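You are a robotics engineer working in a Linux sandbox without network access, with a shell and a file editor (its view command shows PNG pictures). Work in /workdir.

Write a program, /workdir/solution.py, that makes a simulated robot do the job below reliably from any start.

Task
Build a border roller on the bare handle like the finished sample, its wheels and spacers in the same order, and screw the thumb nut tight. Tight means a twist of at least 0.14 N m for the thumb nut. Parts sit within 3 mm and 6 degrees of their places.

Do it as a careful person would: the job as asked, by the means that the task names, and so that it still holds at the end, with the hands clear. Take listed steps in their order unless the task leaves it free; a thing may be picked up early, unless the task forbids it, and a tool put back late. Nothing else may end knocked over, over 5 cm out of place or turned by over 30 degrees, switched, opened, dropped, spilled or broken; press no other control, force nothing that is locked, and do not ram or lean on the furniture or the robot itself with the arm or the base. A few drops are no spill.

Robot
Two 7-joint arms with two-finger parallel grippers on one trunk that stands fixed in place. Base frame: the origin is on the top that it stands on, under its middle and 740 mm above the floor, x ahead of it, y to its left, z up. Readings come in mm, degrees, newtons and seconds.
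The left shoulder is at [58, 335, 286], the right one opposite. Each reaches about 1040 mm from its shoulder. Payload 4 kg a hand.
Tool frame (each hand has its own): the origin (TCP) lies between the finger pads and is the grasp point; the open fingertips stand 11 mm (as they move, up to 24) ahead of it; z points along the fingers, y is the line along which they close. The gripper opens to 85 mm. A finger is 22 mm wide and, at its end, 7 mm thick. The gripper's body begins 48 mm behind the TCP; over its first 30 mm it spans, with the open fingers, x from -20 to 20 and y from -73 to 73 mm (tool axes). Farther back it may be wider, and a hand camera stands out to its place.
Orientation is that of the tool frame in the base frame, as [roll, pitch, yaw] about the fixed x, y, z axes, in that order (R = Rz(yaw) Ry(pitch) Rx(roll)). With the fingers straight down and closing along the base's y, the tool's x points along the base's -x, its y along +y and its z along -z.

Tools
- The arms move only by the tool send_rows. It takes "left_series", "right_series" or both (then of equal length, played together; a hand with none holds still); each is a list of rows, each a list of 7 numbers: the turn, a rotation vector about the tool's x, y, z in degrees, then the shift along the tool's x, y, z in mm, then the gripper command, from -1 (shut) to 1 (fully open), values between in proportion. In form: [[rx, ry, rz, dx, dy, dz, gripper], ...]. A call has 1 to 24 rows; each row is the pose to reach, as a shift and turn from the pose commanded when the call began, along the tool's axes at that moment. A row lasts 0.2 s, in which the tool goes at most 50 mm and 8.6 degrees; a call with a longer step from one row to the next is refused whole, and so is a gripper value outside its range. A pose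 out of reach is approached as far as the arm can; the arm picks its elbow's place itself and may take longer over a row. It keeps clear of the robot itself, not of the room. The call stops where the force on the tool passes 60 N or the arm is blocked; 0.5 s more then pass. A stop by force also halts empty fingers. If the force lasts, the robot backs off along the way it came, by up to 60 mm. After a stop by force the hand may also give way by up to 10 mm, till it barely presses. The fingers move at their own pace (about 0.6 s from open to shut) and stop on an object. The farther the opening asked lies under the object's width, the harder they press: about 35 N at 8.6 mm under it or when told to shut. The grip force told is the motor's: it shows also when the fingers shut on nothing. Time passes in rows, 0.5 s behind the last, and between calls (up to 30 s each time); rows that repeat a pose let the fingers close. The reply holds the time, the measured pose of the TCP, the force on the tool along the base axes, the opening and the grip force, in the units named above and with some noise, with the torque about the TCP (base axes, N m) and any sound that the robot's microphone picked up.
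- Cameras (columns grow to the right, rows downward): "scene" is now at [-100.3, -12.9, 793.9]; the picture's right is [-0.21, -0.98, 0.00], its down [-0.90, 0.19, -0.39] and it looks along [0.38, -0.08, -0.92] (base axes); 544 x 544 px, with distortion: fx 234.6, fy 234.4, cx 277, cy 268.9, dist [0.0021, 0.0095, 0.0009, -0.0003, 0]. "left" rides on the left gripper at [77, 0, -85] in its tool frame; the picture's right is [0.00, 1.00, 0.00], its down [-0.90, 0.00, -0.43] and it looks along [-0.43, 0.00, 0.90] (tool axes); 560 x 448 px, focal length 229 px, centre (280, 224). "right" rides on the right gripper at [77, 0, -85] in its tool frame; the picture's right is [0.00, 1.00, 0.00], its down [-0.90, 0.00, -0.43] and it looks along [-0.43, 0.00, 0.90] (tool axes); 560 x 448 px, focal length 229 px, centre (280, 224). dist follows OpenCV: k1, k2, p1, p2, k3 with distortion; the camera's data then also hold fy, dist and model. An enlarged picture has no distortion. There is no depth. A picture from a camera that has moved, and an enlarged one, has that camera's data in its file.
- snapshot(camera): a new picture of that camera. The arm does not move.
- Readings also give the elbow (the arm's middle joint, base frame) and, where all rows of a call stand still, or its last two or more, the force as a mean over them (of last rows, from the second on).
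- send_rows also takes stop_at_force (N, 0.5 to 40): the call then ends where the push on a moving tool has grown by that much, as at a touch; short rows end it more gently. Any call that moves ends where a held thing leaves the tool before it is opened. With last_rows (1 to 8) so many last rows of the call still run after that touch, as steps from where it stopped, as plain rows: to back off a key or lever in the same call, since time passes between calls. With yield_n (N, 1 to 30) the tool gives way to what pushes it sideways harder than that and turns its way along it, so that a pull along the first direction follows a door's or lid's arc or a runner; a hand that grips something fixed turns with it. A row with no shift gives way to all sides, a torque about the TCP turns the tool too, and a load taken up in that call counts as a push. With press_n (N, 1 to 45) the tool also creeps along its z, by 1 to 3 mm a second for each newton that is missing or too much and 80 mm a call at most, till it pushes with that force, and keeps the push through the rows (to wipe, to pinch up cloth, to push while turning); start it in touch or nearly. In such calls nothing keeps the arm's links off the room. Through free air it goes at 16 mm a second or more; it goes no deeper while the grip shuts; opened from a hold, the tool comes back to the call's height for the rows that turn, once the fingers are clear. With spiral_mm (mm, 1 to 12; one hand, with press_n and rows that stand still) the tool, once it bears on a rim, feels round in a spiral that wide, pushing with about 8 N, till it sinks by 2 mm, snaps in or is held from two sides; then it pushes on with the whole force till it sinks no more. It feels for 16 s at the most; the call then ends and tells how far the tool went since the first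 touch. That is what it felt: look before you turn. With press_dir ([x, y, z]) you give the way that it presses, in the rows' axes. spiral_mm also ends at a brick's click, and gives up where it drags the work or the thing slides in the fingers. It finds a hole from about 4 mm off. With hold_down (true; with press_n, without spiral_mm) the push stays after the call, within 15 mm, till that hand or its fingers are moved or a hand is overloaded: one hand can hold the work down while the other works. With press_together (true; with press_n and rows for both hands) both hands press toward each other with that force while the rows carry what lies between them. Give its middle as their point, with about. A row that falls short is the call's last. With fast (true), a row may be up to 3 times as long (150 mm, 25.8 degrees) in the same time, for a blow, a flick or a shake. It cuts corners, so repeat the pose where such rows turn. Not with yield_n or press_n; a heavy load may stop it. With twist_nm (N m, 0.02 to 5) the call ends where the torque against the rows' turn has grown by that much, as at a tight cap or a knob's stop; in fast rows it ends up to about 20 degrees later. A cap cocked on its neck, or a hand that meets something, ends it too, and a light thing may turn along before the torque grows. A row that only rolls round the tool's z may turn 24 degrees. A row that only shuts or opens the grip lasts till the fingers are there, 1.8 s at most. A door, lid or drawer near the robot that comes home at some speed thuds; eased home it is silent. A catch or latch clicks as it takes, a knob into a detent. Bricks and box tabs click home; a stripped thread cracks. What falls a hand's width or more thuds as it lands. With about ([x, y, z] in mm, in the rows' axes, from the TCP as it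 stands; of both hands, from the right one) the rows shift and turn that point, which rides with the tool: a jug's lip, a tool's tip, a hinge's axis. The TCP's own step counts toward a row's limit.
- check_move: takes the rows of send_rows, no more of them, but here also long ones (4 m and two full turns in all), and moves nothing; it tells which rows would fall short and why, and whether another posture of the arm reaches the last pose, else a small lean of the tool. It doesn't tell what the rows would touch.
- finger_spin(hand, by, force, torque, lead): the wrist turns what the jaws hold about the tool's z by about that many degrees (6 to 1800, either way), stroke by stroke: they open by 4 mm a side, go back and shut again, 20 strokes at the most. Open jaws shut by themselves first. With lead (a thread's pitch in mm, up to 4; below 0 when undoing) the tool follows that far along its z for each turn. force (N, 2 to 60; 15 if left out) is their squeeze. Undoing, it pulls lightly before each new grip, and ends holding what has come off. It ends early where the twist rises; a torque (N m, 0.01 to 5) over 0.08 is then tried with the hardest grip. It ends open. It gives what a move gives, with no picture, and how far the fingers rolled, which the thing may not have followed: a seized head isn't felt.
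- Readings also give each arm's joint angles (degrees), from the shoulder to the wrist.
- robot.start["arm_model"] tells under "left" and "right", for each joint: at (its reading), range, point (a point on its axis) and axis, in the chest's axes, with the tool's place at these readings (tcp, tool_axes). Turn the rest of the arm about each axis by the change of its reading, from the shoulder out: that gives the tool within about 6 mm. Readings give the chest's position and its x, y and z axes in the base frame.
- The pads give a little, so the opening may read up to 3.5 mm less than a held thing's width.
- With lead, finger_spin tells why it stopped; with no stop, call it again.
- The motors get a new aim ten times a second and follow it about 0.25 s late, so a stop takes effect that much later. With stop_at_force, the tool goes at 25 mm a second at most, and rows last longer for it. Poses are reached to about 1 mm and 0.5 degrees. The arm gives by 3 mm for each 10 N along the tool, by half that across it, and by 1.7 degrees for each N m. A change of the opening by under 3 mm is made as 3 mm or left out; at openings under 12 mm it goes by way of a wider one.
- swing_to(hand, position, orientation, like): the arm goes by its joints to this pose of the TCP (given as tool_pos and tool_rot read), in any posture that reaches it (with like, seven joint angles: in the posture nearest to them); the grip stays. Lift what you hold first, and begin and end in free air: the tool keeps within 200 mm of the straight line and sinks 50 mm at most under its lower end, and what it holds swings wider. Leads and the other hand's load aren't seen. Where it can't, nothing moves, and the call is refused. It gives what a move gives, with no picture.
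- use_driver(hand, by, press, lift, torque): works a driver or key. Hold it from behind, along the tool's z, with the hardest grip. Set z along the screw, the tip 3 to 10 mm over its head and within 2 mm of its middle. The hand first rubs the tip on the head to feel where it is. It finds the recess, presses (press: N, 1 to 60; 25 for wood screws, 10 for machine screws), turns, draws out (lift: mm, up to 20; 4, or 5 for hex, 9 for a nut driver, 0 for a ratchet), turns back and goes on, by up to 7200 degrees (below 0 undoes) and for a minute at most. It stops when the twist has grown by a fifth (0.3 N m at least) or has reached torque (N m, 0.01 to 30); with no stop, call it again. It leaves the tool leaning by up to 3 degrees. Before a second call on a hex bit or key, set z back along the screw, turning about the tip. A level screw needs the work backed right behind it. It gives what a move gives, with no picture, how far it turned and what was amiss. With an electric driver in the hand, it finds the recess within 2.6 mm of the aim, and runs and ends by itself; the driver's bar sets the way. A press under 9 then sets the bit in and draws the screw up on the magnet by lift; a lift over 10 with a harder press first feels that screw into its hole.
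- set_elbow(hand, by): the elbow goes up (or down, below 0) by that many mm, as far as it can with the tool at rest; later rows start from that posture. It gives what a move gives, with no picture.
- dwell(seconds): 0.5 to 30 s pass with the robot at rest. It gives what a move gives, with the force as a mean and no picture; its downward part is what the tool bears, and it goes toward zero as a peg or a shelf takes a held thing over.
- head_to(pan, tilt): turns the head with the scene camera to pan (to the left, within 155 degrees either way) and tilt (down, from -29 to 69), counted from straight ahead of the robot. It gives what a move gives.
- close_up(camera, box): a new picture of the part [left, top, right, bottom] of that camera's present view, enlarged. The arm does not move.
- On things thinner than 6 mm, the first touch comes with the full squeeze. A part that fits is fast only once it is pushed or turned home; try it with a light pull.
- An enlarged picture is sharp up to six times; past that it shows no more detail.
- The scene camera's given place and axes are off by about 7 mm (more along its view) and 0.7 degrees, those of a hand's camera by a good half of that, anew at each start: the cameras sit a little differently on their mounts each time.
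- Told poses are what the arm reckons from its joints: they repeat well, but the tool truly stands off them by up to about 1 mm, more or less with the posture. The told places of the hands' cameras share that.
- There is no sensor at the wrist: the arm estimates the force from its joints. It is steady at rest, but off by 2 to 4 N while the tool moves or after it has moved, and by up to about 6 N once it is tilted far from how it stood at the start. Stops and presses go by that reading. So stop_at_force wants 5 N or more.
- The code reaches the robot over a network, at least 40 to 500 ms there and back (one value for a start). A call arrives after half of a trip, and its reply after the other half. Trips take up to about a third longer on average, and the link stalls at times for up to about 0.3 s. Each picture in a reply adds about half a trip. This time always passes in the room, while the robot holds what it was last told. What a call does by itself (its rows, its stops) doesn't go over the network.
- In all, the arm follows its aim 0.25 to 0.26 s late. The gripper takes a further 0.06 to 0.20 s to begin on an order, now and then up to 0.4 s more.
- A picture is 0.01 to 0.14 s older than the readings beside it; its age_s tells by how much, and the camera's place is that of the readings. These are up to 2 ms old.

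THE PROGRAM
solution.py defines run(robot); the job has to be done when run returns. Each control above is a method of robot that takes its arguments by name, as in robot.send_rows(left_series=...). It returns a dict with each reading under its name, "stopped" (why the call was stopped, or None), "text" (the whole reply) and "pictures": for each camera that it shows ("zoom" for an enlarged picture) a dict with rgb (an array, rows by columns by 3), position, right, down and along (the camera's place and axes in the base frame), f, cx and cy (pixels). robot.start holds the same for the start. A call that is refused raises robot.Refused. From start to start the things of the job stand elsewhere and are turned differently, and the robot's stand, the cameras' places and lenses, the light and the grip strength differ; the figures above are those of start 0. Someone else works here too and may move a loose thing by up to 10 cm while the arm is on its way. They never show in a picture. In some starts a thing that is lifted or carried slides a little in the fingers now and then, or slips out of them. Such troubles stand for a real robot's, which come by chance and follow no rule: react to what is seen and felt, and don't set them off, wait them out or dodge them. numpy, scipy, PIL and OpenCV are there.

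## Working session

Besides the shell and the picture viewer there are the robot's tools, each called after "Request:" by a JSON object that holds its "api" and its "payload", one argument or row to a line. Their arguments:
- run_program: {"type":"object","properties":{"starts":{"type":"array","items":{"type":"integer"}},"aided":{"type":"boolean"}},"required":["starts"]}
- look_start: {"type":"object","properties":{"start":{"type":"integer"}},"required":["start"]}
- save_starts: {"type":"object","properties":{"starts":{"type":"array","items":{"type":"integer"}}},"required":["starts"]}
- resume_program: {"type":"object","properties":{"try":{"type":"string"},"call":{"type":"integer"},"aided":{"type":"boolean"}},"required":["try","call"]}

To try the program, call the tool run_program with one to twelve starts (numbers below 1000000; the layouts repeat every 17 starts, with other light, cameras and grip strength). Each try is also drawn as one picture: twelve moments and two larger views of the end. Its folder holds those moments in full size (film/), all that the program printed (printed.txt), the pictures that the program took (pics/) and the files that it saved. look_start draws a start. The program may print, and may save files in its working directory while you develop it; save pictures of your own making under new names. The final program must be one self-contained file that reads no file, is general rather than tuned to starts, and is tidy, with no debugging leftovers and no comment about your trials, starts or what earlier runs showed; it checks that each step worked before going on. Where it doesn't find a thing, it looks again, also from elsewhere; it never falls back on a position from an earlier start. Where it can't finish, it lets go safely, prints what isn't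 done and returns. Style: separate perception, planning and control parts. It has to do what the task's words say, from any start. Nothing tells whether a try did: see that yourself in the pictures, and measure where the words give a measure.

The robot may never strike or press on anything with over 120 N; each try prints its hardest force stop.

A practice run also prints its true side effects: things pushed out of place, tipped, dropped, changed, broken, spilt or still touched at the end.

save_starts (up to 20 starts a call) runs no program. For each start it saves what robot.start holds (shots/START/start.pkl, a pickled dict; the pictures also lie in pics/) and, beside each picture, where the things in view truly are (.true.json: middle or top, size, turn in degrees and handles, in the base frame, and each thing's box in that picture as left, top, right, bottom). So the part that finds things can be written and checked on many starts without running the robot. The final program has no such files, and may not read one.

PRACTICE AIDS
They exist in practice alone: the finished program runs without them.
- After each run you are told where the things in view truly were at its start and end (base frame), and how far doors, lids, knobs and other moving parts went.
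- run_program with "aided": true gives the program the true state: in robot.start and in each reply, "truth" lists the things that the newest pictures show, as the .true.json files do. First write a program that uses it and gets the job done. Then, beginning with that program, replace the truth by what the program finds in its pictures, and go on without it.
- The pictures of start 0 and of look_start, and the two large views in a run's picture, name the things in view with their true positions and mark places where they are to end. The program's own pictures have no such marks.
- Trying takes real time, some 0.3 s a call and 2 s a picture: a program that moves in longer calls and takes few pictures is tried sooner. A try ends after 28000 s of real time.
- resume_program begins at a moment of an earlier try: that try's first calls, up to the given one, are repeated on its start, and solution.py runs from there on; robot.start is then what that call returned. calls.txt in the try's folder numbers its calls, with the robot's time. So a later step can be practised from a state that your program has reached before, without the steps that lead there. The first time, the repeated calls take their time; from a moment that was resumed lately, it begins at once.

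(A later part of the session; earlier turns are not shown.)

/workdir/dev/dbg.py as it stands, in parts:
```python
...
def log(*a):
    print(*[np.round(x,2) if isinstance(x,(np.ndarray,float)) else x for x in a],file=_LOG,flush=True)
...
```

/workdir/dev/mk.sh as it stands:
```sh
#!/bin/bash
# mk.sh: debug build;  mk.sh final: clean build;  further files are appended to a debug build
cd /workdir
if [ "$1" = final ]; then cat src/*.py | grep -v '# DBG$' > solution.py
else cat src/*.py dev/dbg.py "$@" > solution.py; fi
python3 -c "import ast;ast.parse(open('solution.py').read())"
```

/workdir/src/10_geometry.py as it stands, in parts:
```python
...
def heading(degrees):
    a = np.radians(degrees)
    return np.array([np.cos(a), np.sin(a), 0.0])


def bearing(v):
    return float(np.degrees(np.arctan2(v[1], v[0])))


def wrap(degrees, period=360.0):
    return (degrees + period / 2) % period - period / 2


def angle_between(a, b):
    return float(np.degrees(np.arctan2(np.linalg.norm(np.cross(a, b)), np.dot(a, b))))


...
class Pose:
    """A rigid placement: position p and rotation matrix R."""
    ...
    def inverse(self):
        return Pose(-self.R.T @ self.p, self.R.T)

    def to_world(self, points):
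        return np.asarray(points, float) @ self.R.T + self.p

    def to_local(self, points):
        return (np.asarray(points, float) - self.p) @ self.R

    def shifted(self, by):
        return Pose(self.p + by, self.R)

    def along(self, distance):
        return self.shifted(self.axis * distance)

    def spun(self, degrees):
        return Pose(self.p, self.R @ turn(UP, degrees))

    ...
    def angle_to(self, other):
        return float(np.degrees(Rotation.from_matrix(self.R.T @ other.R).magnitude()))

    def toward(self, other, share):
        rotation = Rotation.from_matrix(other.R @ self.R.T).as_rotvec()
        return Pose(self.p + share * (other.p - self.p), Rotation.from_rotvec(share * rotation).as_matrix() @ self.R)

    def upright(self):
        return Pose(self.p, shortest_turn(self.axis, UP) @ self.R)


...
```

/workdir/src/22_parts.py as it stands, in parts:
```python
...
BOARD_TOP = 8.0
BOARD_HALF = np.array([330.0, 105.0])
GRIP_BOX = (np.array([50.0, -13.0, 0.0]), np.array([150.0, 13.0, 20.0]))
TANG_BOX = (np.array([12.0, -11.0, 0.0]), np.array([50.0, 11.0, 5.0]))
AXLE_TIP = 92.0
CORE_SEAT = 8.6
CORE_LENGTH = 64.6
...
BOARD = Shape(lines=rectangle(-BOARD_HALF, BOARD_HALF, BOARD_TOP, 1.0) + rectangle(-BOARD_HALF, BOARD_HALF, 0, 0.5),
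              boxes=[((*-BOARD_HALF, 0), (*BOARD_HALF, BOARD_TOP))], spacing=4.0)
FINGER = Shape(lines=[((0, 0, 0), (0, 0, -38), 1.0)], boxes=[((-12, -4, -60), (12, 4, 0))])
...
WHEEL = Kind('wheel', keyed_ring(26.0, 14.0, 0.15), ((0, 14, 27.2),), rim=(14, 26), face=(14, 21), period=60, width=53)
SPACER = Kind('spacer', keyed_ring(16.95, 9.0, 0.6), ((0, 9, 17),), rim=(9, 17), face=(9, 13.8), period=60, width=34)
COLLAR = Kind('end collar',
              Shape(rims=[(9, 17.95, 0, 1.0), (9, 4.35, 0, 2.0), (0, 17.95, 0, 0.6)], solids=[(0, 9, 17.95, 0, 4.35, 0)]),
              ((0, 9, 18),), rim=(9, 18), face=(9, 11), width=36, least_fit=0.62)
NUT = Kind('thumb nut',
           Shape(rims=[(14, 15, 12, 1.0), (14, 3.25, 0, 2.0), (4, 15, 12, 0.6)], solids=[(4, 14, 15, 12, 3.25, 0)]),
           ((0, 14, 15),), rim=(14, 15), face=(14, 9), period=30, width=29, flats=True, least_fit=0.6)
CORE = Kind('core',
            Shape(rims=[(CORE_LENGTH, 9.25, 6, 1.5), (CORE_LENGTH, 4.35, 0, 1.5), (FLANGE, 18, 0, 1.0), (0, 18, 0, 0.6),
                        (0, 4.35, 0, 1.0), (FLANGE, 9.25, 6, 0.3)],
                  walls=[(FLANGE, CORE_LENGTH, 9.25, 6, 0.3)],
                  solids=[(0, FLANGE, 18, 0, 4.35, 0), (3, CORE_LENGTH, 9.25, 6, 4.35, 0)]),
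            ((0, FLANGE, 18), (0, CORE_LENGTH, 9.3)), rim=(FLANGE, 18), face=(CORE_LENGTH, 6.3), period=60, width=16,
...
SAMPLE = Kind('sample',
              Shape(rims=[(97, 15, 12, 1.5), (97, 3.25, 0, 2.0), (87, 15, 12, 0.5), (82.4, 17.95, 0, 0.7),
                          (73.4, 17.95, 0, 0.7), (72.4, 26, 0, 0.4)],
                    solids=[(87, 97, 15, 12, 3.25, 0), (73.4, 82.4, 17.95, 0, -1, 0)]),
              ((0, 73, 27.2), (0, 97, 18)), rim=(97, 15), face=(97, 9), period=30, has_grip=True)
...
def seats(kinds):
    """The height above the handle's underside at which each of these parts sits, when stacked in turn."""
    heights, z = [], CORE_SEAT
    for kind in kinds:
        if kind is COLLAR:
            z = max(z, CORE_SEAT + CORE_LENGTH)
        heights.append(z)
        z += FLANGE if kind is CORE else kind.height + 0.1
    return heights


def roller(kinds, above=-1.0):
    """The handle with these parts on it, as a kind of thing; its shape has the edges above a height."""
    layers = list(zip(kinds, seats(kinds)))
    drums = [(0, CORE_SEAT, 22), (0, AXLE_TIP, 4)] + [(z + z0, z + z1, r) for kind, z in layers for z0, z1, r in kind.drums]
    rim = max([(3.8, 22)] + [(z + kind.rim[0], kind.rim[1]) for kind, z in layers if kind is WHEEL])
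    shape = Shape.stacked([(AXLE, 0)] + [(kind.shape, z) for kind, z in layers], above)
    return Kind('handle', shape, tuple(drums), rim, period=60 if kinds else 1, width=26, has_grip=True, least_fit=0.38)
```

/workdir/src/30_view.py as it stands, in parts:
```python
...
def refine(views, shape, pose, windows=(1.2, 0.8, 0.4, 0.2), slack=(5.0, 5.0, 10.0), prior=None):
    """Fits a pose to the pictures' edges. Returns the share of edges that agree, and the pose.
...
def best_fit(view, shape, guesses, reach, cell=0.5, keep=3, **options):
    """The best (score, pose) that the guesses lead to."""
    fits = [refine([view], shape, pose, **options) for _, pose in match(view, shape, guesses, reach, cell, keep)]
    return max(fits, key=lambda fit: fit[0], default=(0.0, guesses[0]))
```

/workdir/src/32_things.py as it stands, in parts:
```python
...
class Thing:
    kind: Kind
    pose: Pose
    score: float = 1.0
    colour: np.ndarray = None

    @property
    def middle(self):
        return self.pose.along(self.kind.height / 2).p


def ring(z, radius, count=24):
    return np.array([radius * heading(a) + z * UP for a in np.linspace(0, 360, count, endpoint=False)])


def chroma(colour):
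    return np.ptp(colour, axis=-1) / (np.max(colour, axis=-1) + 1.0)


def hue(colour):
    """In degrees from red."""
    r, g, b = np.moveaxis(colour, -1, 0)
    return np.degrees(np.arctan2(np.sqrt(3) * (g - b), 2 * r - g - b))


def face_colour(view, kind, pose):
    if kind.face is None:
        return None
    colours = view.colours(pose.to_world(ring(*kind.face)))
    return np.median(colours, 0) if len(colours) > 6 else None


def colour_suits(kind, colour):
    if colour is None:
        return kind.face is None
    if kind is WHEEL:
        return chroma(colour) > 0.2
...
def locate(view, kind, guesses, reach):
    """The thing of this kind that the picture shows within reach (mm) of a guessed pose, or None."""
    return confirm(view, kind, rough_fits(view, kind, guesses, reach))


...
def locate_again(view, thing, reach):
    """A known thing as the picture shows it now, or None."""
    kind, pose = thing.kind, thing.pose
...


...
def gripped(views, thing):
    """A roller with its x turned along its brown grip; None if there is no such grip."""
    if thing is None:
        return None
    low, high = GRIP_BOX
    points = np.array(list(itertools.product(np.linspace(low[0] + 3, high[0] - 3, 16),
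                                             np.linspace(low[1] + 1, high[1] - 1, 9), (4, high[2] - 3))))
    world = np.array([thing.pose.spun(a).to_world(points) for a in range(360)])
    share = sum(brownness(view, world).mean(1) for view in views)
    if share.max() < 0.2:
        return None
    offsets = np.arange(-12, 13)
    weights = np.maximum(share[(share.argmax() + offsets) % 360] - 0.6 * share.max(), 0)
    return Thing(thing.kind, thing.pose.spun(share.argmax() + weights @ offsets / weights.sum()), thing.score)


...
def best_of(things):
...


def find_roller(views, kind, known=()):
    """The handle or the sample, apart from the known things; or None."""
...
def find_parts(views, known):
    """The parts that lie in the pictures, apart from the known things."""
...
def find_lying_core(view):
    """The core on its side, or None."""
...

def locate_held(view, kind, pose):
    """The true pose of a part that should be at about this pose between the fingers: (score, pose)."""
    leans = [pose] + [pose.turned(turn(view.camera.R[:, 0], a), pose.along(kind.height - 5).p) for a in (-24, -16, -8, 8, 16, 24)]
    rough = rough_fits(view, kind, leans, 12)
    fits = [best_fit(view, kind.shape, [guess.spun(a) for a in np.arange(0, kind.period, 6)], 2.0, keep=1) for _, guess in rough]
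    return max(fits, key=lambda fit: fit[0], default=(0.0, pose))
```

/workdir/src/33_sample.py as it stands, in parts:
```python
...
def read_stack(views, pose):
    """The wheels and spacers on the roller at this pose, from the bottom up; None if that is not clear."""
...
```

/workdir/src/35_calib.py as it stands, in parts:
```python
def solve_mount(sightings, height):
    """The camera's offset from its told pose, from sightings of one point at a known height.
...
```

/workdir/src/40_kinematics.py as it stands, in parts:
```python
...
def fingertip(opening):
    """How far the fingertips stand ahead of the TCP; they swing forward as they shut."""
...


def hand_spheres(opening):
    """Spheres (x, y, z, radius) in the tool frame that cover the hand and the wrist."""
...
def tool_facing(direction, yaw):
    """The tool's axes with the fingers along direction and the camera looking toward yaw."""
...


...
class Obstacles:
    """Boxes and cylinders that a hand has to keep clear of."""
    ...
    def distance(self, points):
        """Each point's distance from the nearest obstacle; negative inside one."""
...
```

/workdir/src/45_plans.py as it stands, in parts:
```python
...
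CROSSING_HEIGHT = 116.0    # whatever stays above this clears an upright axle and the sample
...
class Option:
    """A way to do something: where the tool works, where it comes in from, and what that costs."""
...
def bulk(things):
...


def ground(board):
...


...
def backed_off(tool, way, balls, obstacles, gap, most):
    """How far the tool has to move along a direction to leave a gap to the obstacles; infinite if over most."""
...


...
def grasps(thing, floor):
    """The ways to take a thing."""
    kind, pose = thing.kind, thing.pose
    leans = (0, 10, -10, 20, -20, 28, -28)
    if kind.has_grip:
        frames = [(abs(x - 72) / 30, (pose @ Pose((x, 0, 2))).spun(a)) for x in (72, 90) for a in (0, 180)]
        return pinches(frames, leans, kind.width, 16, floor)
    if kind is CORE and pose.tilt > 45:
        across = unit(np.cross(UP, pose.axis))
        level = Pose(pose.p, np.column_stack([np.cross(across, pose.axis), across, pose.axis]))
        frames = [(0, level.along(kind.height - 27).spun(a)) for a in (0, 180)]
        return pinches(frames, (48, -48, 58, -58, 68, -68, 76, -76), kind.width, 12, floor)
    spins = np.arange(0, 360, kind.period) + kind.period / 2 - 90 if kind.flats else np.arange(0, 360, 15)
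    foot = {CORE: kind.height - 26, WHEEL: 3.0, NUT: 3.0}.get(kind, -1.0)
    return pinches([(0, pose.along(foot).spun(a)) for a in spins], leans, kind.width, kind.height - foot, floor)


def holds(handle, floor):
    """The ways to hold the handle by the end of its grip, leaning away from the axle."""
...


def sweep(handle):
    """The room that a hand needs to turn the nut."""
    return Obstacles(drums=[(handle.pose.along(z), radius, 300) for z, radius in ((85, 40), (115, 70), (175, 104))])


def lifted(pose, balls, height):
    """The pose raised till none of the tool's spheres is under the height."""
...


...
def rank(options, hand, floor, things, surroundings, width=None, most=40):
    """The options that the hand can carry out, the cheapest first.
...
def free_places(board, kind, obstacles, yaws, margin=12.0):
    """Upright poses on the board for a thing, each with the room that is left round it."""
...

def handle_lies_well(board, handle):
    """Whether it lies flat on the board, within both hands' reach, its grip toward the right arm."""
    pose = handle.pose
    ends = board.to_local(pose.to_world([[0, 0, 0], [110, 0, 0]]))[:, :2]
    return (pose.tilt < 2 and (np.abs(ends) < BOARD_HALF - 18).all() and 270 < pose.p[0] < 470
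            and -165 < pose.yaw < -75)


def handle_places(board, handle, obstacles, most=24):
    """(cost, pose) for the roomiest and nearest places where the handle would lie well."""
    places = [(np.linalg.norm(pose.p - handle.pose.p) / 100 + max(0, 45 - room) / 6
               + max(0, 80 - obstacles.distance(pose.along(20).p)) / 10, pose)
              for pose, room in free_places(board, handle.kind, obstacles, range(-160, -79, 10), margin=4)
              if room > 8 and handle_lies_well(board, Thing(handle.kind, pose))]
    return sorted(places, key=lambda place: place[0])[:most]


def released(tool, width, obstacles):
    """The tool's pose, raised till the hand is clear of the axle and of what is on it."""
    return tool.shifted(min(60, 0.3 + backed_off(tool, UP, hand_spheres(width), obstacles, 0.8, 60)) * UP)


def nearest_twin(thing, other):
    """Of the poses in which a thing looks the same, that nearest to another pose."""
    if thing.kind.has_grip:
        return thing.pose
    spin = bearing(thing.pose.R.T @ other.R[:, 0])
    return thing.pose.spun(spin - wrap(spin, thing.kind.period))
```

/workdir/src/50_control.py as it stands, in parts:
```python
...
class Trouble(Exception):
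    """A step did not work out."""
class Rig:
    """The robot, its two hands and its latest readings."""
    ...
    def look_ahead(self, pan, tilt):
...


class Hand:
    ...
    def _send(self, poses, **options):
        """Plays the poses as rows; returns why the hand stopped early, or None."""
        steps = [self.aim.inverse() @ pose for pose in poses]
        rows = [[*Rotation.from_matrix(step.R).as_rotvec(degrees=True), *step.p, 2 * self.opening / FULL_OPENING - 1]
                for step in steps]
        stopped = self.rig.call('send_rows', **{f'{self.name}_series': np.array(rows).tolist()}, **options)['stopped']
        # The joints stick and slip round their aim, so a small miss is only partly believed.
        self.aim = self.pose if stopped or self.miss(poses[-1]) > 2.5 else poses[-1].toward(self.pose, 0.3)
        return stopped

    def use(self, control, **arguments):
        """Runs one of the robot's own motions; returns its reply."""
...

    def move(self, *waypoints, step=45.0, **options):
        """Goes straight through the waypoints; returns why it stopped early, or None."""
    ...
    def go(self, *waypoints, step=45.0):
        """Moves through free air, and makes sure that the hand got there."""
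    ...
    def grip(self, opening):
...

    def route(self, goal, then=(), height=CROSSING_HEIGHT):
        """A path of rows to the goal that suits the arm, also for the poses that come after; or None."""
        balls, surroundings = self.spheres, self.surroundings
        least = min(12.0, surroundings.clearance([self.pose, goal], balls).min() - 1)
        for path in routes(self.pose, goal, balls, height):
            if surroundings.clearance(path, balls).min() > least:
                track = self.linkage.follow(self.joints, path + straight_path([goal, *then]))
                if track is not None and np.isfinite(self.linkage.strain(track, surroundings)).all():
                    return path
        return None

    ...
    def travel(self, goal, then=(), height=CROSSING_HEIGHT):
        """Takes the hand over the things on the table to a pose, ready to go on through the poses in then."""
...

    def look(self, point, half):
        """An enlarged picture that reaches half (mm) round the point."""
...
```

```bash
cd /workdir && python3 - <<'E'
p='src/22_parts.py'; s=open(p).read()
s=s.replace("GRIP_BOX = (np.array([50.0, -13.0, 0.0]), np.array([150.0, 13.0, 20.0]))","GRIP_BOX = (np.array([50.0, -15.0, 0.0]), np.array([150.0, 15.0, 20.0]))")
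s=s.replace("width=26, has_grip=True","width=30, has_grip=True")
s=s.replace("""        if kind is COLLAR:
            z = max(z, CORE_SEAT + CORE_LENGTH)
""","""        z = {COLLAR: CORE_SEAT + CORE_LENGTH, NUT: SAMPLE.height - NUT.height}.get(kind, z)
""")
open(p,'w').write(s)
p='src/32_things.py'; s=open(p).read()
s=s.replace("np.linspace(low[1] + 1, high[1] - 1, 9)","np.linspace(low[1] + 3, high[1] - 3, 9)")
s=s.replace('''def locate_held(''','''def locate_on_axle(view, kind, seat, room):
    """A part on the axle, on its seat or up to room (mm) above that; or None."""
    guesses = [seat.along(z).spun(a) for z in np.arange(0, room, 1.5) for a in np.arange(0, kind.period, 10)]
    score, pose = best_fit(view, kind.shape, guesses, 0.8, keep=4, slack=(0.4, 3, 2))
    colour = face_colour(view, kind, pose)
    return Thing(kind, pose, score, colour) if score > kind.least_fit and colour_suits(kind, colour) else None


def locate_held(''')
open(p,'w').write(s)
p='src/45_plans.py'; s=open(p).read()
s=s.replace("(abs(x - 72) / 30, (pose @ Pose((x, 0, 2))).spun(a)) for x in (72, 90)","((x - 63) / 10, (pose @ Pose((x, 0, 2))).spun(a)) for x in (63, 75, 90)")
s=s.replace('''def sweep(''','''def in_sight(options, eye, thing, others):
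    """The options, dearer where other things would hide the thing from the camera on the way in."""
    share = np.linspace(0.15, 1, 12)
    for option in options:
        line = thing.middle + share[:, None] * ((option.entry @ eye).p - thing.middle)
        option.cost += np.clip((thing.kind.rim[1] * (1 - share) - others.distance(line)).max() / 3, 0, 6)
    return options


def sweep(''')
s=s.replace('''def released(''','''def part_places(board, part, obstacles, most=10):
    """(cost, pose) for the roomiest and nearest places to stand a part on."""
    places = [(np.linalg.norm(pose.p - part.pose.p) / 100 + max(0, 60 - room) / 6 + max(0, 250 - pose.p[0]) / 30, pose)
              for pose, room in free_places(board, part.kind, obstacles, [0], margin=20) if room > 15]
    nearest = sorted(places, key=lambda place: place[0])[:most]
    return [(cost, pose.spun(a)) for cost, pose in nearest for a in range(0, 360, 30)]


def released(''')
open(p,'w').write(s)
E
cat > src/60_job.py <<'E'
# ----------------------------------------------------------------------------
# The job
# ----------------------------------------------------------------------------

HOLDER_REST = Pose((380, -470, 300), tool_facing(-UP, -60))
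BUILDER_REST = Pose((380, 400, 300), tool_facing(-UP, 60))
TOUCH = 7.0                    # N
TWISTS = (0.3, 0.23, 0.18)     # N m; a lesser one serves if the fingers slip first
PITCH = 1.0
SEAT_TOLERANCE = 1.8
ATTEMPTS = 6


class Crowded(Trouble):
    """A hand has no room to work."""


def aiming(point, offset, R):
    """The tool pose with these axes that has the point at this offset in its own frame."""
    return Pose(point - R @ offset, R)


def same_part(thing, wanted):
    if thing.kind is not wanted.kind:
        return False
    return thing.kind is not WHEEL or abs(wrap(hue(thing.colour) - hue(wanted.colour))) < 35


class Job:
    """The left hand builds; the right hand holds the handle while the nut is tightened."""

    def __init__(self, robot):
        self.rig = Rig(robot)
        self.hand, self.holder = self.rig.left, self.rig.right
        self.board = self.sample = self.handle = None
        self.loose = []     # the parts that lie about
        self.fitted = []    # the kinds of those on the axle, from the bottom up
        self.key = 0.0      # how the core is turned

    def things(self, but=None):
        return [thing for thing in (self.sample, self.handle, *self.loose) if thing and thing is not but]

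    # Looking round

    def find_board(self):
        for pan, tilt in ((0, 62), (15, 55), (-15, 55)):
            self.board = find_board(self.rig.look_ahead(pan, tilt))
            if self.board:
                return
            self.hand.travel(BUILDER_REST)
        raise Trouble('the parts board is not in sight')

    def overviews(self, shift=0.0, inward=30.0):
        views = []
        self.hand.opening = FULL_OPENING
        for u in np.linspace(300, -320, 5):
            middle = self.board.to_world([u + shift, inward, 10])
            self.hand.travel(aiming(middle, (20, 0, 290), tool_facing(-UP, self.board.yaw)))
            self.rig.tag = 'survey'  # DBG
            views.append(self.hand.look(middle, 145))
        return views

    def calibrate(self):
        """Learns how the camera sits on the hand, by looking at the sample's nut from all round."""
        top = self.sample.pose.along(SAMPLE.height).p
        sightings, miss = [], np.inf
        for yaw, offset in ((90, (40, 80, 190)), (0, (15, 0, 45)), (90, (15, 0, 45)), (180, (15, 0, 45)),
                            (270, (15, 0, 45)), (225, (-20, -80, 150))):
            self.hand.travel(aiming(top, offset, tool_facing(-UP, yaw)))
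            self.rig.tag = 'calib'  # DBG
            view = self.hand.look(top - 8 * UP, 38)
            seen = locate(view, SAMPLE, [Pose(top).along(-SAMPLE.height)], 20)
            if seen:
                sightings.append((view.told, view.camera.to_local(seen.pose.along(SAMPLE.height).p)))
                self.hand.mount, top, miss = solve_mount(sightings, BOARD_TOP + SAMPLE.height)
        log('mount', len(sightings), self.hand.mount.p, Rotation.from_matrix(self.hand.mount.R).as_rotvec(degrees=True), top, miss)  # DBG
        if len(sightings) < 5 or miss > 1.0:
            self.hand.mount = Pose()
            raise Trouble('the views of the sample do not agree')
        self.sample.pose = Pose(top, self.sample.pose.upright().R).along(-SAMPLE.height)

    def read_sample(self):
        middle = self.sample.pose.along(45).p
        views = []
        for aside in (0, 50, -50):
            yaw = bearing(middle - self.board.p) + aside
            self.hand.travel(aiming(middle, (-40, 0, 150), tool_facing(heading(yaw) * 0.6 - UP, yaw)))
            self.rig.tag = 'order'  # DBG
            views.append(self.hand.look(middle, 60))
            stack = read_stack(views, self.sample.pose)
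            if stack:
                return stack
        raise Trouble('the order of the sample cannot be made out')

    def study(self):
        """Finds the board and the sample; returns the parts to fit, in their order."""
        self.holder.travel(HOLDER_REST)
        self.find_board()
        views = self.overviews()
        self.sample = find_roller(views, SAMPLE) or find_roller(self.overviews(shift=75), SAMPLE)
        if self.sample is None:
            raise Trouble('the sample is not in sight')
        self.calibrate()
        stack = self.read_sample()
        for view in views:
            view.camera = view.told @ self.hand.mount
        self.board = refine(views, BOARD, self.board, windows=(12, 6, 3, 1.5), slack=(30, 0.1, 0.1))[1]
        log('board', self.board.p, self.board.yaw)  # DBG
        self.take_stock(views)
        return [Thing(CORE, None), *stack, Thing(COLLAR, None), Thing(NUT, None)]

    def take_stock(self, views):
        self.handle = find_roller(views, roller(self.fitted), [self.sample])
        self.loose = []
        self.loose = find_parts(views, self.things())
        if not self.fitted and not any(thing.kind is CORE for thing in self.loose):
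            self.loose += filter(None, [best_of(find_lying_core(view) for view in views)])
        log('stock', *[f'\n   {t.kind.name} {t.score:.2f} {t.middle.round(1)} t{t.pose.tilt:.0f} y{t.pose.yaw:.0f} {t.colour}' for t in self.things()])  # DBG

    def search(self, found, what):
        """Looks over the table, from one place after another, till found() gives something."""
        for shift, inward in ((0, 30), (75, 30), (-40, 90)):
            if found():
                break
            self.take_stock(self.overviews(shift, inward))
        if not found():
            raise Trouble(f'the {what} is nowhere in sight')
        return found()

    def look_again(self, thing, reach):
        """Brings a thing's pose up to date; returns by how much it has changed."""
        kind = thing.kind
        self.rig.tag = 'again ' + kind.name  # DBG
        if kind.has_grip:
            view = self.hand.look(thing.pose.to_world([35, 0, 35]), 80 + reach)
        else:
            view = self.hand.look(thing.middle, max(kind.rim[1], kind.height / 2) + 6 + reach)
        seen = locate_again(view, thing, reach)
        log('again', kind.name, seen and (round(seen.score, 2), seen.pose.p, round(seen.pose.tilt, 1), round(seen.pose.yaw, 1)))  # DBG
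        if seen is None or not (kind.has_grip or same_part(seen, thing)):
            raise Trouble(f'the {kind.name} is not where it was')
        change = np.linalg.norm(seen.middle - thing.middle) + angle_between(seen.pose.axis, thing.pose.axis) / 2
        thing.pose = seen.pose
        return change

    # Taking and putting

    def best(self, options, hand, width, but=None, reserved=Obstacles()):
        ranked = rank(options, hand, ground(self.board), bulk(self.things(but)), hand.surroundings + reserved, width)
        if not ranked:
            raise Crowded(f'the {hand.name} hand has no room to work')
        log('option', round(ranked[0].cost, 1), ranked[0].pose.p, 'lean', round(180 - ranked[0].pose.tilt), 'yaw', round(wrap(ranked[0].pose.yaw + 180 - 135) + 135), 'open', ranked[0].opening)  # DBG
        return ranked[0]

    def best_grasp(self, thing):
        options = in_sight(grasps(thing, ground(self.board)), self.hand.eye, thing, bulk(self.things(but=thing)))
        return self.best(options, self.hand, thing.kind.width)

    def approach(self, thing):
        """Brings the open hand to just short of a thing that it has looked at there; returns the grasp."""
        hand = self.hand
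        grasp = self.best_grasp(thing)
        hand.opening = FULL_OPENING
        hand.travel(lifted(grasp.entry, hand.spheres, CROSSING_HEIGHT), then=[grasp.entry, grasp.pose])
        self.look_again(thing, 20)
        for _ in range(3):
            grasp = self.best_grasp(thing)
            hand.opening = grasp.opening
            if hand.miss(grasp.entry) > 8:
                hand.travel(grasp.entry, then=[grasp.pose], height=CROSSING_HEIGHT - 10)
            before = thing.pose
            if self.look_again(thing, 10) < 4:
                grasp.pose = followed(grasp.pose, before, thing)
                return grasp
        raise Trouble(f'the {thing.kind.name} does not keep still')

    def close_on(self, hand, grasp, kind):
        """Takes the open fingers to a grasp, feeling their way, and shuts them."""
        hand.go(grasp.pose.along(-22))
        hand.move(grasp.pose, step=5, stop_at_force=TOUCH)
        if hand.miss(grasp.pose) > 3.0:
            raise Trouble(f'the fingers met something on the way to the {kind.name}')
        hand.grip(0)
        if not -4 < hand.width - kind.width < 4:
            hand.grip(grasp.opening)
            raise Trouble(f'the fingers missed the {kind.name}')

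    def pick(self, thing):
        hand = self.hand
        self.close_on(hand, self.approach(thing), thing.kind)
        hand.load = Thing(thing.kind, hand.pose.inverse() @ thing.pose, colour=thing.colour)
        if thing in self.loose:
            self.loose.remove(thing)
        clear = hand.aim.shifted(12 * (thing.pose.axis if thing.pose.tilt < 45 else UP))
        hand.go(clear, clear.shifted(20 * UP))
        hand.check_load()

    def look_in_hand(self):
        hand, load = self.hand, self.hand.load
        hand.check_load()
        expected = hand.pose @ load.pose
        self.rig.tag = 'held ' + load.kind.name  # DBG
        view = hand.look(expected.along(load.kind.height / 2).p, max(load.kind.rim[1], load.kind.height / 2) + 10)
        view.blockers = [(FINGER, hand.pose.shifted(hand.pose.R @ [0, side * (load.kind.width / 2 + 3.5), fingertip(hand.width)]))
                         for side in (-1, 1)]
        score, pose = locate_held(view, load.kind, expected)
        log('held', round(score, 2), (hand.pose.inverse() @ pose).p, (hand.pose.inverse() @ pose).axis * 57.3, 'was', load.pose.p, load.pose.axis * 57.3)  # DBG
        if score < 0.45:
            raise Trouble(f'the {load.kind.name} cannot be made out between the fingers')
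        load.pose = hand.pose.inverse() @ pose

    def put_down(self, places):
        """Sets the load down at the best of these (cost, pose) and lets go; returns it."""
        hand, load = self.hand, self.hand.load
        tools = [(cost, pose @ load.pose.inverse()) for cost, pose in places]
        tools = [(cost, released(tool, load.kind.width, ground(self.board), gap=0.2)) for cost, tool in tools]
        choice = self.best([Option(cost, tool, tool.shifted(25 * UP), load.kind.width + 16) for cost, tool in tools],
                           hand, load.kind.width, but=self.handle if load.kind.has_grip else None)
        hand.travel(choice.entry, then=[choice.pose])
        hand.check_load()
        hand.go(choice.pose.shifted(10 * UP))
        hand.move(choice.pose.shifted(-1.5 * UP), step=2, stop_at_force=TOUCH)
        hand.let_go()
        hand.go(hand.aim.along(-25))
        return Thing(load.kind, choice.pose @ load.pose, colour=load.colour)

    def set_aside(self):
        """Stands the part in the hand on a free place on the board; returns it."""
        held = Thing(self.hand.load.kind, self.hand.pose @ self.hand.load.pose)
        self.loose.append(self.put_down(part_places(self.board, held, bulk(self.things()))))
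        return self.loose[-1]

    def move_handle(self):
        """Lays the handle in a roomy place on the board, with its grip toward the holding hand."""
        places = handle_places(self.board, self.handle, bulk(self.things(but=self.handle)))
        if not places:
            raise Trouble('there is no room for the handle')
        self.pick(self.handle)
        self.handle = self.put_down(places)
        self.hand.opening = FULL_OPENING
        self.hand.rise()
        self.look_again(self.handle, 20)

    def settle_handle(self):
        self.search(lambda: self.handle, 'handle')
        if not handle_lies_well(self.board, self.handle):
            self.move_handle()
        if not handle_lies_well(self.board, self.handle, slack=10):
            raise Trouble('the handle does not lie well')

    # Stacking

    def spindle(self):
        """Looks at the top of the axle, and brings the handle's place and the core's turn up to date."""
        top = roller(self.fitted, above=60 if self.fitted else -1)
        pose = self.axle()
        self.rig.tag = 'spindle'  # DBG
        view = self.hand.look(pose.along(75 if self.fitted else 55).p, 30)
        if self.hand.load:
            view.blockers = [(self.hand.load.kind.shape, self.hand.pose @ self.hand.load.pose)]
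        score, seen = best_fit(view, top.shape, [pose.spun(a) for a in np.arange(0, top.period, 5)], 10, slack=(5, 0.2, 0.5))
        log('spindle', round(score, 2), seen.along(85).p, round(seen.tilt, 2), round(wrap(seen.yaw, 60), 1))  # DBG
        if score < 0.4:
            raise Trouble('the handle is not where it was')
        seen = seen.along(85).upright().along(-85)
        self.key = seen.yaw
        self.handle.pose = Pose(seen.p, self.handle.pose.upright().R)

    def axle(self):
        """The pose of the axle's foot, turned like the core."""
        return Pose(self.handle.pose.p).spun(self.key)

    def seat(self, kind):
        """Where a part of this kind is to sit next."""
        return self.axle().along(seats([*self.fitted, kind])[-1])

    def line_up(self):
        """Brings the load exactly over the axle; returns the tool's pose with the load on its seat."""
        hand, load = self.hand, self.hand.load
        kind = load.kind
        keyed = kind in (WHEEL, SPACER)
        tools = [self.seat(kind).spun(a) @ load.pose.inverse() for a in range(0, 360, 60 if keyed else 20)]
        tools = [released(tool, kind.width, bulk([self.handle])) for tool in tools]
        choice = self.best([Option(0, tool, tool.shifted(40 * UP), kind.width + 16) for tool in tools], hand, kind.width, but=self.handle)
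        above = lifted(choice.pose, hand.spheres, CROSSING_HEIGHT - 6)
        hand.travel(above.shifted(-48 * heading(above.yaw)), then=[above, choice.pose], height=CROSSING_HEIGHT - 6)
        self.spindle()
        self.look_in_hand()
        if not holds_well(load):
            raise Trouble(f'the {kind.name} has shifted in the fingers')
        spin = (hand.pose @ load.pose).upright().yaw - self.key
        home = self.seat(kind).spun(spin - wrap(spin, 60) if keyed else spin) @ load.pose.inverse()
        to_tip = self.axle().p[2] + AXLE_TIP - self.seat(kind).p[2]
        hand.go(home.shifted((to_tip + 9) * UP), home.shifted((to_tip + 4) * UP))
        return home

    def slide_on(self):
        """Lowers the load over the axle and lets it go at its seat."""
        hand, kind = self.hand, self.hand.load.kind
        goal = released(self.line_up(), kind.width, bulk([self.handle]))
        for attempt in range(4):
            if attempt < 3:
                hand.move(goal, step=3, stop_at_force=TOUCH)
            else:
                hand.move(hand.aim.shifted(5 * UP))
                hand.move(hand.aim, press_n=8, spiral_mm=2, press_dir=(hand.aim.R.T @ -UP).tolist())
            hand.check_load()
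            log('short', hand.pose.p[2] - goal.p[2])  # DBG
            if hand.pose.p[2] < goal.p[2] + 2:
                return hand.let_go()
        raise Trouble(f'the {kind.name} does not slide on')

    def start_nut(self):
        """Sets the nut on the axle's tip and turns it till the thread holds it."""
        hand = self.hand
        home = self.line_up()
        hand.move(home, step=1, stop_at_force=5)
        hand.check_load()
        log('nut above home', hand.pose.p - home.p)  # DBG
        if hand.pose.p[2] - home.p[2] > AXLE_TIP - seats([NUT])[0] - 0.5:
            raise Trouble('the nut missed the thread')
        hand.spin(720, PITCH, TWISTS[-1] / 3)

    def on_axle(self, wanted):
        """Looks down the axle; returns the wanted part if it is on there, and its height over its seat."""
        hand, kind = self.hand, wanted.kind
        hand.rise()
        hand.opening = FULL_OPENING
        hand.travel(aiming(self.axle().along(AXLE_TIP).p, (0, 0, 45), tool_facing(-UP, hand.pose.yaw + 180)))
        seat = self.seat(kind)
        self.rig.tag = 'seat'  # DBG
        view = hand.look(seat.along(max(kind.height, 70 - seat.p[2])).p, 50)
        top = roller(self.fitted)
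        foot = best_fit(view, roller([], above=82).shape, [self.axle()], 8, slack=(5, 0.1, 0.1))[1] if kind is not NUT else self.axle()
        seat = seat.shifted(foot.p - self.axle().p)
        view.blockers = [(top.shape, foot)]
        part = locate_on_axle(view, kind, seat, AXLE_TIP + BOARD_TOP - seat.p[2])
        log('seat', kind.name, foot.p - self.axle().p, part and (round(part.score, 2), part.pose.p - seat.p, round(part.pose.tilt, 1)))  # DBG
        if part is None or not same_part(part, wanted):
            return None, None
        self.handle.pose = self.handle.pose.shifted((part.pose.p - self.axle().p) * [1, 1, 0])
        return part, part.pose.p[2] - seat.p[2]

    def push_home(self, part):
        """Presses a part that hangs on the axle down with the fingertips."""
        hand = self.hand
        hand.grip(22)
        tool = aiming(self.seat(part.kind).along(part.kind.height).p, (0, 0, fingertip(22)), hand.aim.R)
        hand.go(lifted(tool, hand.spheres, CROSSING_HEIGHT - 10))
        hand.move(tool.shifted(-1.5 * UP), step=3, stop_at_force=2 * TOUCH)

    def fetch(self, wanted):
        """Takes the wanted part into the hand, in a way that suits the axle."""
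        part = self.search(lambda: best_of(thing for thing in self.loose if same_part(thing, wanted)), wanted.kind.name)
        for _ in range(3):
            self.pick(part)
            if holds_well(self.hand.load):
                return
            self.look_in_hand()
            part = self.set_aside()
        raise Trouble(f'the {wanted.kind.name} cannot be taken squarely')

    def fit(self, wanted):
        """Gets a part onto its seat; the nut only onto its thread."""
        kind = wanted.kind
        self.settle_handle()
        if any(same_part(thing, wanted) for thing in self.loose) or not self.on_axle(wanted)[0]:
            self.fetch(wanted)
            self.start_nut() if kind is NUT else self.slide_on()
        part, gap = self.on_axle(wanted)
        if part and gap > SEAT_TOLERANCE and kind is not NUT:
            self.push_home(part)
            part, gap = self.on_axle(wanted)
        if part is None or (gap > SEAT_TOLERANCE and kind is not NUT):
            raise Trouble(f'the {kind.name} is not on its seat')
        if kind is not NUT:
            self.fitted.append(kind)
            self.handle.kind = roller(self.fitted)

    # Tightening

    def hold_handle(self):
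        holder, handle = self.holder, self.handle
        hold = self.best(holds(handle, ground(self.board)), holder, handle.kind.width, reserved=sweep(handle))
        holder.opening = hold.opening
        holder.travel(hold.entry, then=[hold.pose])
        self.close_on(holder, hold, handle.kind)

    def release_handle(self):
        holder = self.holder
        if holder.miss(HOLDER_REST) > 10:
            holder.grip(max(holder.opening, holder.width + 22))
            if holder.pose.p[2] < CROSSING_HEIGHT:
                holder.move(holder.aim.along(-45))
            holder.travel(HOLDER_REST)

    def tighten(self, wanted):
        """Runs the nut down, and twists it till it stays put under a twist well over the one asked for."""
        hand = self.hand
        self.fit(wanted)
        self.hold_handle()
        twists, resisted = list(TWISTS), False
        for _ in range(6):
            nut, gap = self.on_axle(wanted)
            if nut is None:
                raise Trouble('the nut has come off')
            seated = gap < SEAT_TOLERANCE
            if seated and resisted:
                return
            if not twists:
                break
            twist = twists.pop(0) if seated else twists[0]
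            grasp = min(grasps(Thing(NUT, Pose(nut.pose.p, nut.pose.upright().R)), Obstacles()),
                        key=lambda option: option.cost + hand.pose.angle_to(option.pose) / 120)
            hand.opening = grasp.opening
            hand.go(grasp.entry)
            self.close_on(hand, grasp, NUT)
            resisted = hand.spin(360 * (max(gap, 0) / PITCH + 1.5), PITCH, twist) and hand.spin(45, PITCH, twist)
        raise Trouble('the nut does not get tight')

    # The whole

    def free_hands(self):
        """Leaves both hands empty and over the things on the table."""
        hand = self.hand
        if hand.load and hand.has_load and hand.load.kind.has_grip:
            self.handle = self.put_down(handle_places(self.board, self.handle, bulk(self.things(but=self.handle))))
        elif hand.load and hand.has_load:
            hand.rise()
            self.set_aside()
        hand.load = None
        hand.rise()
        self.release_handle()

    def persist(self, step, *arguments):
        """Carries out a step; after any trouble it frees the hands, looks round afresh and tries again."""
        for attempt in range(ATTEMPTS):
            try:
                return step(*arguments)
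            except Trouble as trouble:
                print(f'Trouble: {trouble}')
                log('TROUBLE', trouble)  # DBG
                if attempt == ATTEMPTS - 1:
                    raise
                self.free_hands()
                if self.handle:
                    self.take_stock(self.overviews(shift=75 * (attempt % 2)))

    def build(self):
        *parts, nut = self.persist(self.study)
        for part in parts:
            self.persist(self.fit, part)
        self.persist(self.tighten, nut)
        self.free_hands()
        self.hand.travel(BUILDER_REST)


def run(robot):
    Job(robot).build()
E
python3 - <<'E'
p='/workdir/src/45_plans.py'; s=open(p).read()
s=s.replace('''def released(tool, width, obstacles):
    """The tool's pose, raised till the hand is clear of the axle and of what is on it."""
    return tool.shifted(min(60, 0.3 + backed_off(tool, UP, hand_spheres(width), obstacles, 0.8, 60)) * UP)''',
'''def released(tool, width, obstacles, gap=0.8):
    """The tool's pose, raised till the hand is clear of the obstacles."""
    return tool.shifted(min(60, backed_off(tool, UP, hand_spheres(width), obstacles, gap, 60)) * UP)


def holds_well(load):
    """Whether a part, posed in the tool frame, is held so that it can go on the axle."""
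    lean = 180 - load.pose.tilt
    return lean < 3.5 and abs(load.pose.p[0]) < 1.8 if load.kind is NUT else lean < 33''')
a=s.index('def nearest_twin(')
s=s[:a]+'''def followed(tool, before, thing):
    """A tool pose that was meant for a thing's former pose, moved along with the thing."""
    spin = bearing(thing.pose.R.T @ before.R[:, 0])
    twin = thing.pose if thing.kind.has_grip else thing.pose.spun(spin - wrap(spin, thing.kind.period))
    moved = twin @ before.inverse() @ tool
    return moved.shifted((tool.p - moved.p)[2] * UP) if max(before.tilt, twin.tilt) < 2 else moved


'''
s=s.replace('''def handle_lies_well(board, handle):''','''def handle_lies_well(board, handle, slack=0.0):''')
s=s.replace('''    return (pose.tilt < 2 and (np.abs(ends) < BOARD_HALF - 18).all() and 270 < pose.p[0] < 470
            and -165 < pose.yaw < -75)''','''    return (pose.tilt < 2 and (np.abs(ends) < BOARD_HALF - 18 + slack).all() and abs(pose.p[0] - 370) < 100 + slack
            and abs(pose.yaw + 120) < 45 + slack)''')
s=s.replace("if room > 8 and handle_lies_well(board, Thing(handle.kind, pose))]","if room > 8 and handle_lies_well(board, Thing(handle.kind, pose), slack=-8)]")
open(p,'w').write(s)
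p='/workdir/src/60_job.py'; s=open(p).read()
s=s.replace("self.handle, slack=10)","self.handle)")
open(p,'w').write(s)
p='/workdir/src/50_control.py'; s=open(p).read()
s=s.replace('''        self.aim = self.pose if stopped or self.miss(poses[-1]) > 2.5 else poses[-1].toward(self.pose, 0.3)''','''        astray = stopped or 'press_n' in options or self.miss(poses[-1]) > 2.5
        self.aim = self.pose if astray else poses[-1].toward(self.pose, 0.3)''')
s=s.replace('''    def route(self''','''    @property
    def has_load(self):
        return self.load is not None and self.width > self.load.kind.width - 6

    def check_load(self):
        if not self.has_load:
            raise Trouble(f'the {self.load.kind.name} slipped out of the fingers')

    def let_go(self):
        self.grip(self.load.kind.width + 16)
        self.load = None

    def rise(self):
        """Goes straight up, to above the things on the table."""
        above = lifted(self.aim, self.spheres, CROSSING_HEIGHT)
        if self.miss(above) > 3:
            self.go(above, step=20)

    def spin(self, degrees, pitch, torque):
        """Screws what is between the fingers clockwise and ends open; returns whether it resisted with this torque."""
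        self.load = None
        for _ in range(8):
            reply = self.use('finger_spin', by=float(np.clip(degrees, 20, 1800)), lead=pitch, torque=torque)
            self.opening = self.width
            degrees -= reply['fingers rolled']
            if reply['stopped'] or degrees < 20:
                break
        return 'twist' in (reply['stopped'] or '')

    def route(self''')
open(p,'w').write(s)
E
cd /workdir; dev/mk.sh
```

```text
(no output)
```

Request:
{"api": "run_program", "payload": {
  "starts": [4,0,1],
  "aided": true
}}

```text
start 4: the program crashed; ended at 630 s after 248 calls; force stops 0; side effects: none; picture: runs/019_start4/film.png
truly, at the start (base frame, mm): roller handle middle [361.0, 64.0, 54.0], turned -145.0 degrees; roller core middle [198.0, 34.0, 40.0], turned 110.0 degrees; pink pattern wheel middle [535.0, 88.0, 15.0], turned -173.0 degrees; black spacer middle [147.0, 7.0, 9.0], turned 132.0 degrees; green pattern wheel middle [211.0, -148.0, 15.0], turned 24.0 degrees; black spacer middle [597.0, 151.0, 13.0], turned 148.0 degrees; yellow pattern wheel middle [392.0, -56.0, 15.0], turned -57.0 degrees; end collar middle [100.0, -124.0, 13.0], turned 138.0 degrees; thumb nut middle [442.0, 53.0, 15.0], turned -135.0 degrees; sample roller middle [486.0, 267.0, 56.0], turned 45.0 degrees; roller parts board middle [371.0, 67.0, 4.0], turned 45.0 degrees; green t-shirt middle [416.0, 422.0, 23.0], its own corners (two of the hem, then the upper outer ends) [[493.0, 373.0, 2.0], [485.0, 464.0, 15.0], [439.0, 523.0, 11.0], [369.0, 325.0, 1.0]], the middle of its top edge [364.0, 521.0, 14.0], 24% lying open; lantern post middle [613.0, 542.0, 65.0], turned 45.0 degrees; lantern post middle [574.0, 581.0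, 65.0], turned 45.0 degrees; lantern post middle [653.0, 582.0, 65.0], turned 45.0 degrees
truly, at the end (base frame, mm): roller handle middle [401.0, 165.0, 54.0], turned 101.0 degrees; pink pattern wheel middle [414.0, 102.0, 27.0], turned 119.0 degrees; green pattern wheel middle [414.0, 102.0, 50.0], turned -63.0 degrees; black spacer middle [415.0, 102.0, 38.0], turned 56.0 degrees; yellow pattern wheel middle [414.0, 102.0, 73.0], turned 178.0 degrees; end collar middle [414.0, 102.0, 85.0], turned 25.0 degrees; thumb nut middle [414.0, 102.0, 102.0], turned -129.0 degrees; sample roller middle [486.0, 267.0, 56.0], turned 45.0 degrees; roller parts board middle [371.0, 67.0, 4.0], turned 45.0 degrees; green t-shirt middle [416.0, 422.0, 23.0], its own corners (two of the hem, then the upper outer ends) [[493.0, 373.0, 2.0], [485.0, 464.0, 15.0], [439.0, 523.0, 11.0], [369.0, 325.0, 1.0]], the middle of its top edge [364.0, 521.0, 14.0], 24% lying open; lantern post middle [613.0, 542.0, 65.0], turned 45.0 degrees
Trouble: the fingers missed the handle
Trouble: the handle is not where it was
Trouble: the handle is not where it was
Trouble: the handle is not where it was
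Trouble: the handle is not where it was
Trouble: the handle is not where it was
Traceback (most recent call last):
  File "solution.py", line 1789, in run
    Job(robot).build()
    ~~~~~~~~~~~~~~~~^^
  File "solution.py", line 1783, in build
    self.persist(self.tighten, nut)
    ~~~~~~~~~~~~^^^^^^^^^^^^^^^^^^^
  File "solution.py", line 1769, in persist
    return step(*arguments)
  File "solution.py", line 1730, in tighten
    self.fit(wanted)
    ~~~~~~~~^^^^^^^^
  File "solution.py", line 1696, in fit
    self.settle_handle()
    ~~~~~~~~~~~~~~~~~~^^
  File "solution.py", line 1577, in settle_handle
    self.move_handle()
    ~~~~~~~~~~~~~~~~^^
  File "solution.py", line 1568, in move_handle
    self.pick(self.handle)
    ~~~~~~~~~^^^^^^^^^^^^^
  File "solution.py", line 1520, in pick
    self.close_on(hand, self.approach(thing), thing.kind)
                        ~~~~~~~~~~~~~^^^^^^^
  File "solution.py", line 1502, in approach
    if self.look_again(thing, 10) < 4:
       ~~~~~~~~~~~~~~~^^^^^^^^^^^
  File "solution.py", line 1471, in look_again
    raise Trouble(f'the {kind.name} is not where it was')
<run_path>.Trouble: the handle is not where it was

start 0: the program crashed; ended at 268 s after 126 calls; force stops 0; side effects: none; picture: runs/019_start0/film.png
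truly, at the start (base frame, mm): roller handle middle [342.0, 28.0, 54.0], turned 132.0 degrees; roller core middle [139.0, 41.0, 32.0], turned 42.0 degrees; pink pattern wheel middle [545.0, 87.0, 15.0], turned 25.0 degrees; black spacer middle [97.0, -10.0, 5.0], turned -102.0 degrees; green pattern wheel middle [169.0, -161.0, 15.0], turned 41.0 degrees; black spacer middle [525.0, 177.0, 13.0], turned -109.0 degrees; yellow pattern wheel middle [192.0, -39.0, 15.0], turned 131.0 degrees; end collar middle [141.0, -227.0, 13.0], turned 80.0 degrees; thumb nut middle [428.0, 99.0, 15.0], turned -18.0 degrees; sample roller middle [452.0, 230.0, 56.0], turned 46.0 degrees; green t-shirt middle [381.0, 386.0, 23.0], its own corners (two of the hem, then the upper outer ends) [[458.0, 337.0, 2.0], [450.0, 429.0, 15.0], [404.0, 488.0, 11.0], [334.0, 290.0, 1.0]], the middle of its top edge [328.0, 485.0, 14.0], 24% lying open; lantern post middle [578.0, 507.0, 65.0], turned 45.0 degrees; roller parts board middle [339.0, 30.0, 4.0], turned 46.0 degrees; lantern post middle [539.0, 546.0, 65.0], turned 45.0 degrees; lantern post middle [617.0, 547.0, 65.0], turned 45.0 degrees; lantern post middle [578.0, 586.0, 65.0], turned 45.0 degrees
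truly, at the end (base frame, mm): roller handle middle [337.0, -56.0, 54.0], turned -150.0 degrees; roller core middle [393.0, -24.0, 48.0], turned 50.0 degrees; pink pattern wheel middle [545.0, 87.0, 15.0], turned 25.0 degrees; black spacer middle [97.0, -10.0, 5.0], turned -102.0 degrees; green pattern wheel middle [169.0, -161.0, 15.0], turned 41.0 degrees; black spacer middle [525.0, 177.0, 13.0], turned -109.0 degrees; yellow pattern wheel middle [192.0, -39.0, 15.0], turned 131.0 degrees; end collar middle [141.0, -227.0, 13.0], turned 80.0 degrees; thumb nut middle [428.0, 99.0, 15.0], turned -18.0 degrees; crescent type block middle [-90.0, -163.0, 20.0], turned 49.0 degrees; letter a type block middle [-136.0, -117.0, 20.0], turned 42.0 degrees; letter a type block middle [-137.0, -209.0, 20.0], turned -143.0 degrees; letter m type block middle [-182.0, -164.0, 20.0], turned 48.0 degrees; letter b type block middle [-181.0, -72.0, 20.0], turned 39.0 degrees; type board middle [-182.0, -118.0, 4.0], turned 45.0 degrees; roller parts board middle [339.0, 30.0, 4.0], turned 46.0 degrees
Trouble: the core is not on its seat
Trouble: the left hand has no room to work
Trouble: the left hand has no room to work
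Trouble: the core is not where it was
Trouble: the core is not where it was
Trouble: the left hand has no room to work
Traceback (most recent call last):
  File "solution.py", line 1789, in run
    Job(robot).build()
    ~~~~~~~~~~~~~~~~^^
  File "solution.py", line 1782, in build
    self.persist(self.fit, part)
    ~~~~~~~~~~~~^^^^^^^^^^^^^^^^
  File "solution.py", line 1769, in persist
    return step(*arguments)
  File "solution.py", line 1698, in fit
    self.fetch(wanted)
    ~~~~~~~~~~^^^^^^^^
  File "solution.py", line 1686, in fetch
    self.pick(part)
    ~~~~~~~~~^^^^^^
  File "solution.py", line 1520, in pick
    self.close_on(hand, self.approach(thing), thing.kind)
                        ~~~~~~~~~~~~~^^^^^^^
  File "solution.py", line 1492, in approach
    grasp = self.best_grasp(thing)
  File "solution.py", line 1487, in best_grasp
    return self.best(options, self.hand, thing.kind.width)
           ~~~~~~~~~^^^^^^^^^^^^^^^^^^^^^^^^^^^^^^^^^^^^^^
  File "solution.py", line 1481, in best
    raise Crowded(f'the {hand.name} hand has no room to work')
<run_path>.Crowded: the left hand has no room to work

start 1: the program crashed; ended at 190 s after 77 calls; force stops 0; side effects: none; picture: runs/019_start1/film.png
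truly, at the start (base frame, mm): roller handle middle [343.0, 108.0, 54.0], turned -136.0 degrees; roller core middle [174.0, 92.0, 13.0], turned -129.0 degrees; pink pattern wheel middle [621.0, 228.0, 15.0], turned -169.0 degrees; black spacer middle [140.0, 32.0, 5.0], turned 104.0 degrees; green pattern wheel middle [219.0, -195.0, 15.0], turned 129.0 degrees; black spacer middle [553.0, 105.0, 13.0], turned 166.0 degrees; yellow pattern wheel middle [398.0, -64.0, 14.0], turned -117.0 degrees; end collar middle [81.0, -100.0, 13.0], turned 118.0 degrees; thumb nut middle [479.0, 50.0, 15.0], turned 12.0 degrees; sample roller middle [486.0, 267.0, 56.0], turned 45.0 degrees; green t-shirt middle [416.0, 422.0, 23.0], its own corners (two of the hem, then the upper outer ends) [[493.0, 373.0, 2.0], [485.0, 464.0, 15.0], [439.0, 523.0, 11.0], [369.0, 325.0, 1.0]], the middle of its top edge [364.0, 521.0, 14.0], 24% lying open; roller parts board middle [371.0, 67.0, 4.0], turned 45.0 degrees
truly, at the end (base frame, mm): roller handle middle [343.0, 108.0, 54.0], turned -136.0 degrees; roller core middle [174.0, 92.0, 13.0], turned -129.0 degrees; pink pattern wheel middle [621.0, 228.0, 15.0], turned -169.0 degrees; black spacer middle [140.0, 32.0, 5.0], turned 104.0 degrees; green pattern wheel middle [219.0, -195.0, 15.0], turned 129.0 degrees; black spacer middle [553.0, 105.0, 13.0], turned 166.0 degrees; yellow pattern wheel middle [398.0, -64.0, 14.0], turned -117.0 degrees; end collar middle [81.0, -100.0, 13.0], turned 118.0 degrees; thumb nut middle [479.0, 50.0, 15.0], turned 12.0 degrees; crescent type block middle [-55.0, -127.0, 20.0], turned 49.0 degrees; letter a type block middle [-100.0, -82.0, 20.0], turned 42.0 degrees; letter a type block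 middle [-102.0, -174.0, 20.0], turned -143.0 degrees; letter m type block middle [-147.0, -129.0, 20.0], turned 48.0 degrees; letter b type block middle [-146.0, -37.0, 20.0], turned 39.0 degrees; type board middle [-146.0, -83.0, 4.0], turned 45.0 degrees; roller parts board middle [371.0, 67.0, 4.0], turned 45.0 degrees
Trouble: the left hand has no room to work
Trouble: the left hand has no room to work
Trouble: the left hand has no room to work
Trouble: the left hand has no room to work
Trouble: the left hand has no room to work
Trouble: the left hand has no room to work
Traceback (most recent call last):
  File "solution.py", line 1789, in run
    Job(robot).build()
    ~~~~~~~~~~~~~~~~^^
  File "solution.py", line 1782, in build
    self.persist(self.fit, part)
    ~~~~~~~~~~~~^^^^^^^^^^^^^^^^
  File "solution.py", line 1769, in persist
    return step(*arguments)
  File "solution.py", line 1698, in fit
    self.fetch(wanted)
    ~~~~~~~~~~^^^^^^^^
  File "solution.py", line 1686, in fetch
    self.pick(part)
    ~~~~~~~~~^^^^^^
  File "solution.py", line 1520, in pick
    self.close_on(hand, self.approach(thing), thing.kind)
                        ~~~~~~~~~~~~~^^^^^^^
  File "solution.py", line 1492, in approach
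    grasp = self.best_grasp(thing)
  File "solution.py", line 1487, in best_grasp
    return self.best(options, self.hand, thing.kind.width)
           ~~~~~~~~~^^^^^^^^^^^^^^^^^^^^^^^^^^^^^^^^^^^^^^
  File "solution.py", line 1481, in best
    raise Crowded(f'the {hand.name} hand has no room to work')
<run_path>.Crowded: the left hand has no room to work
```

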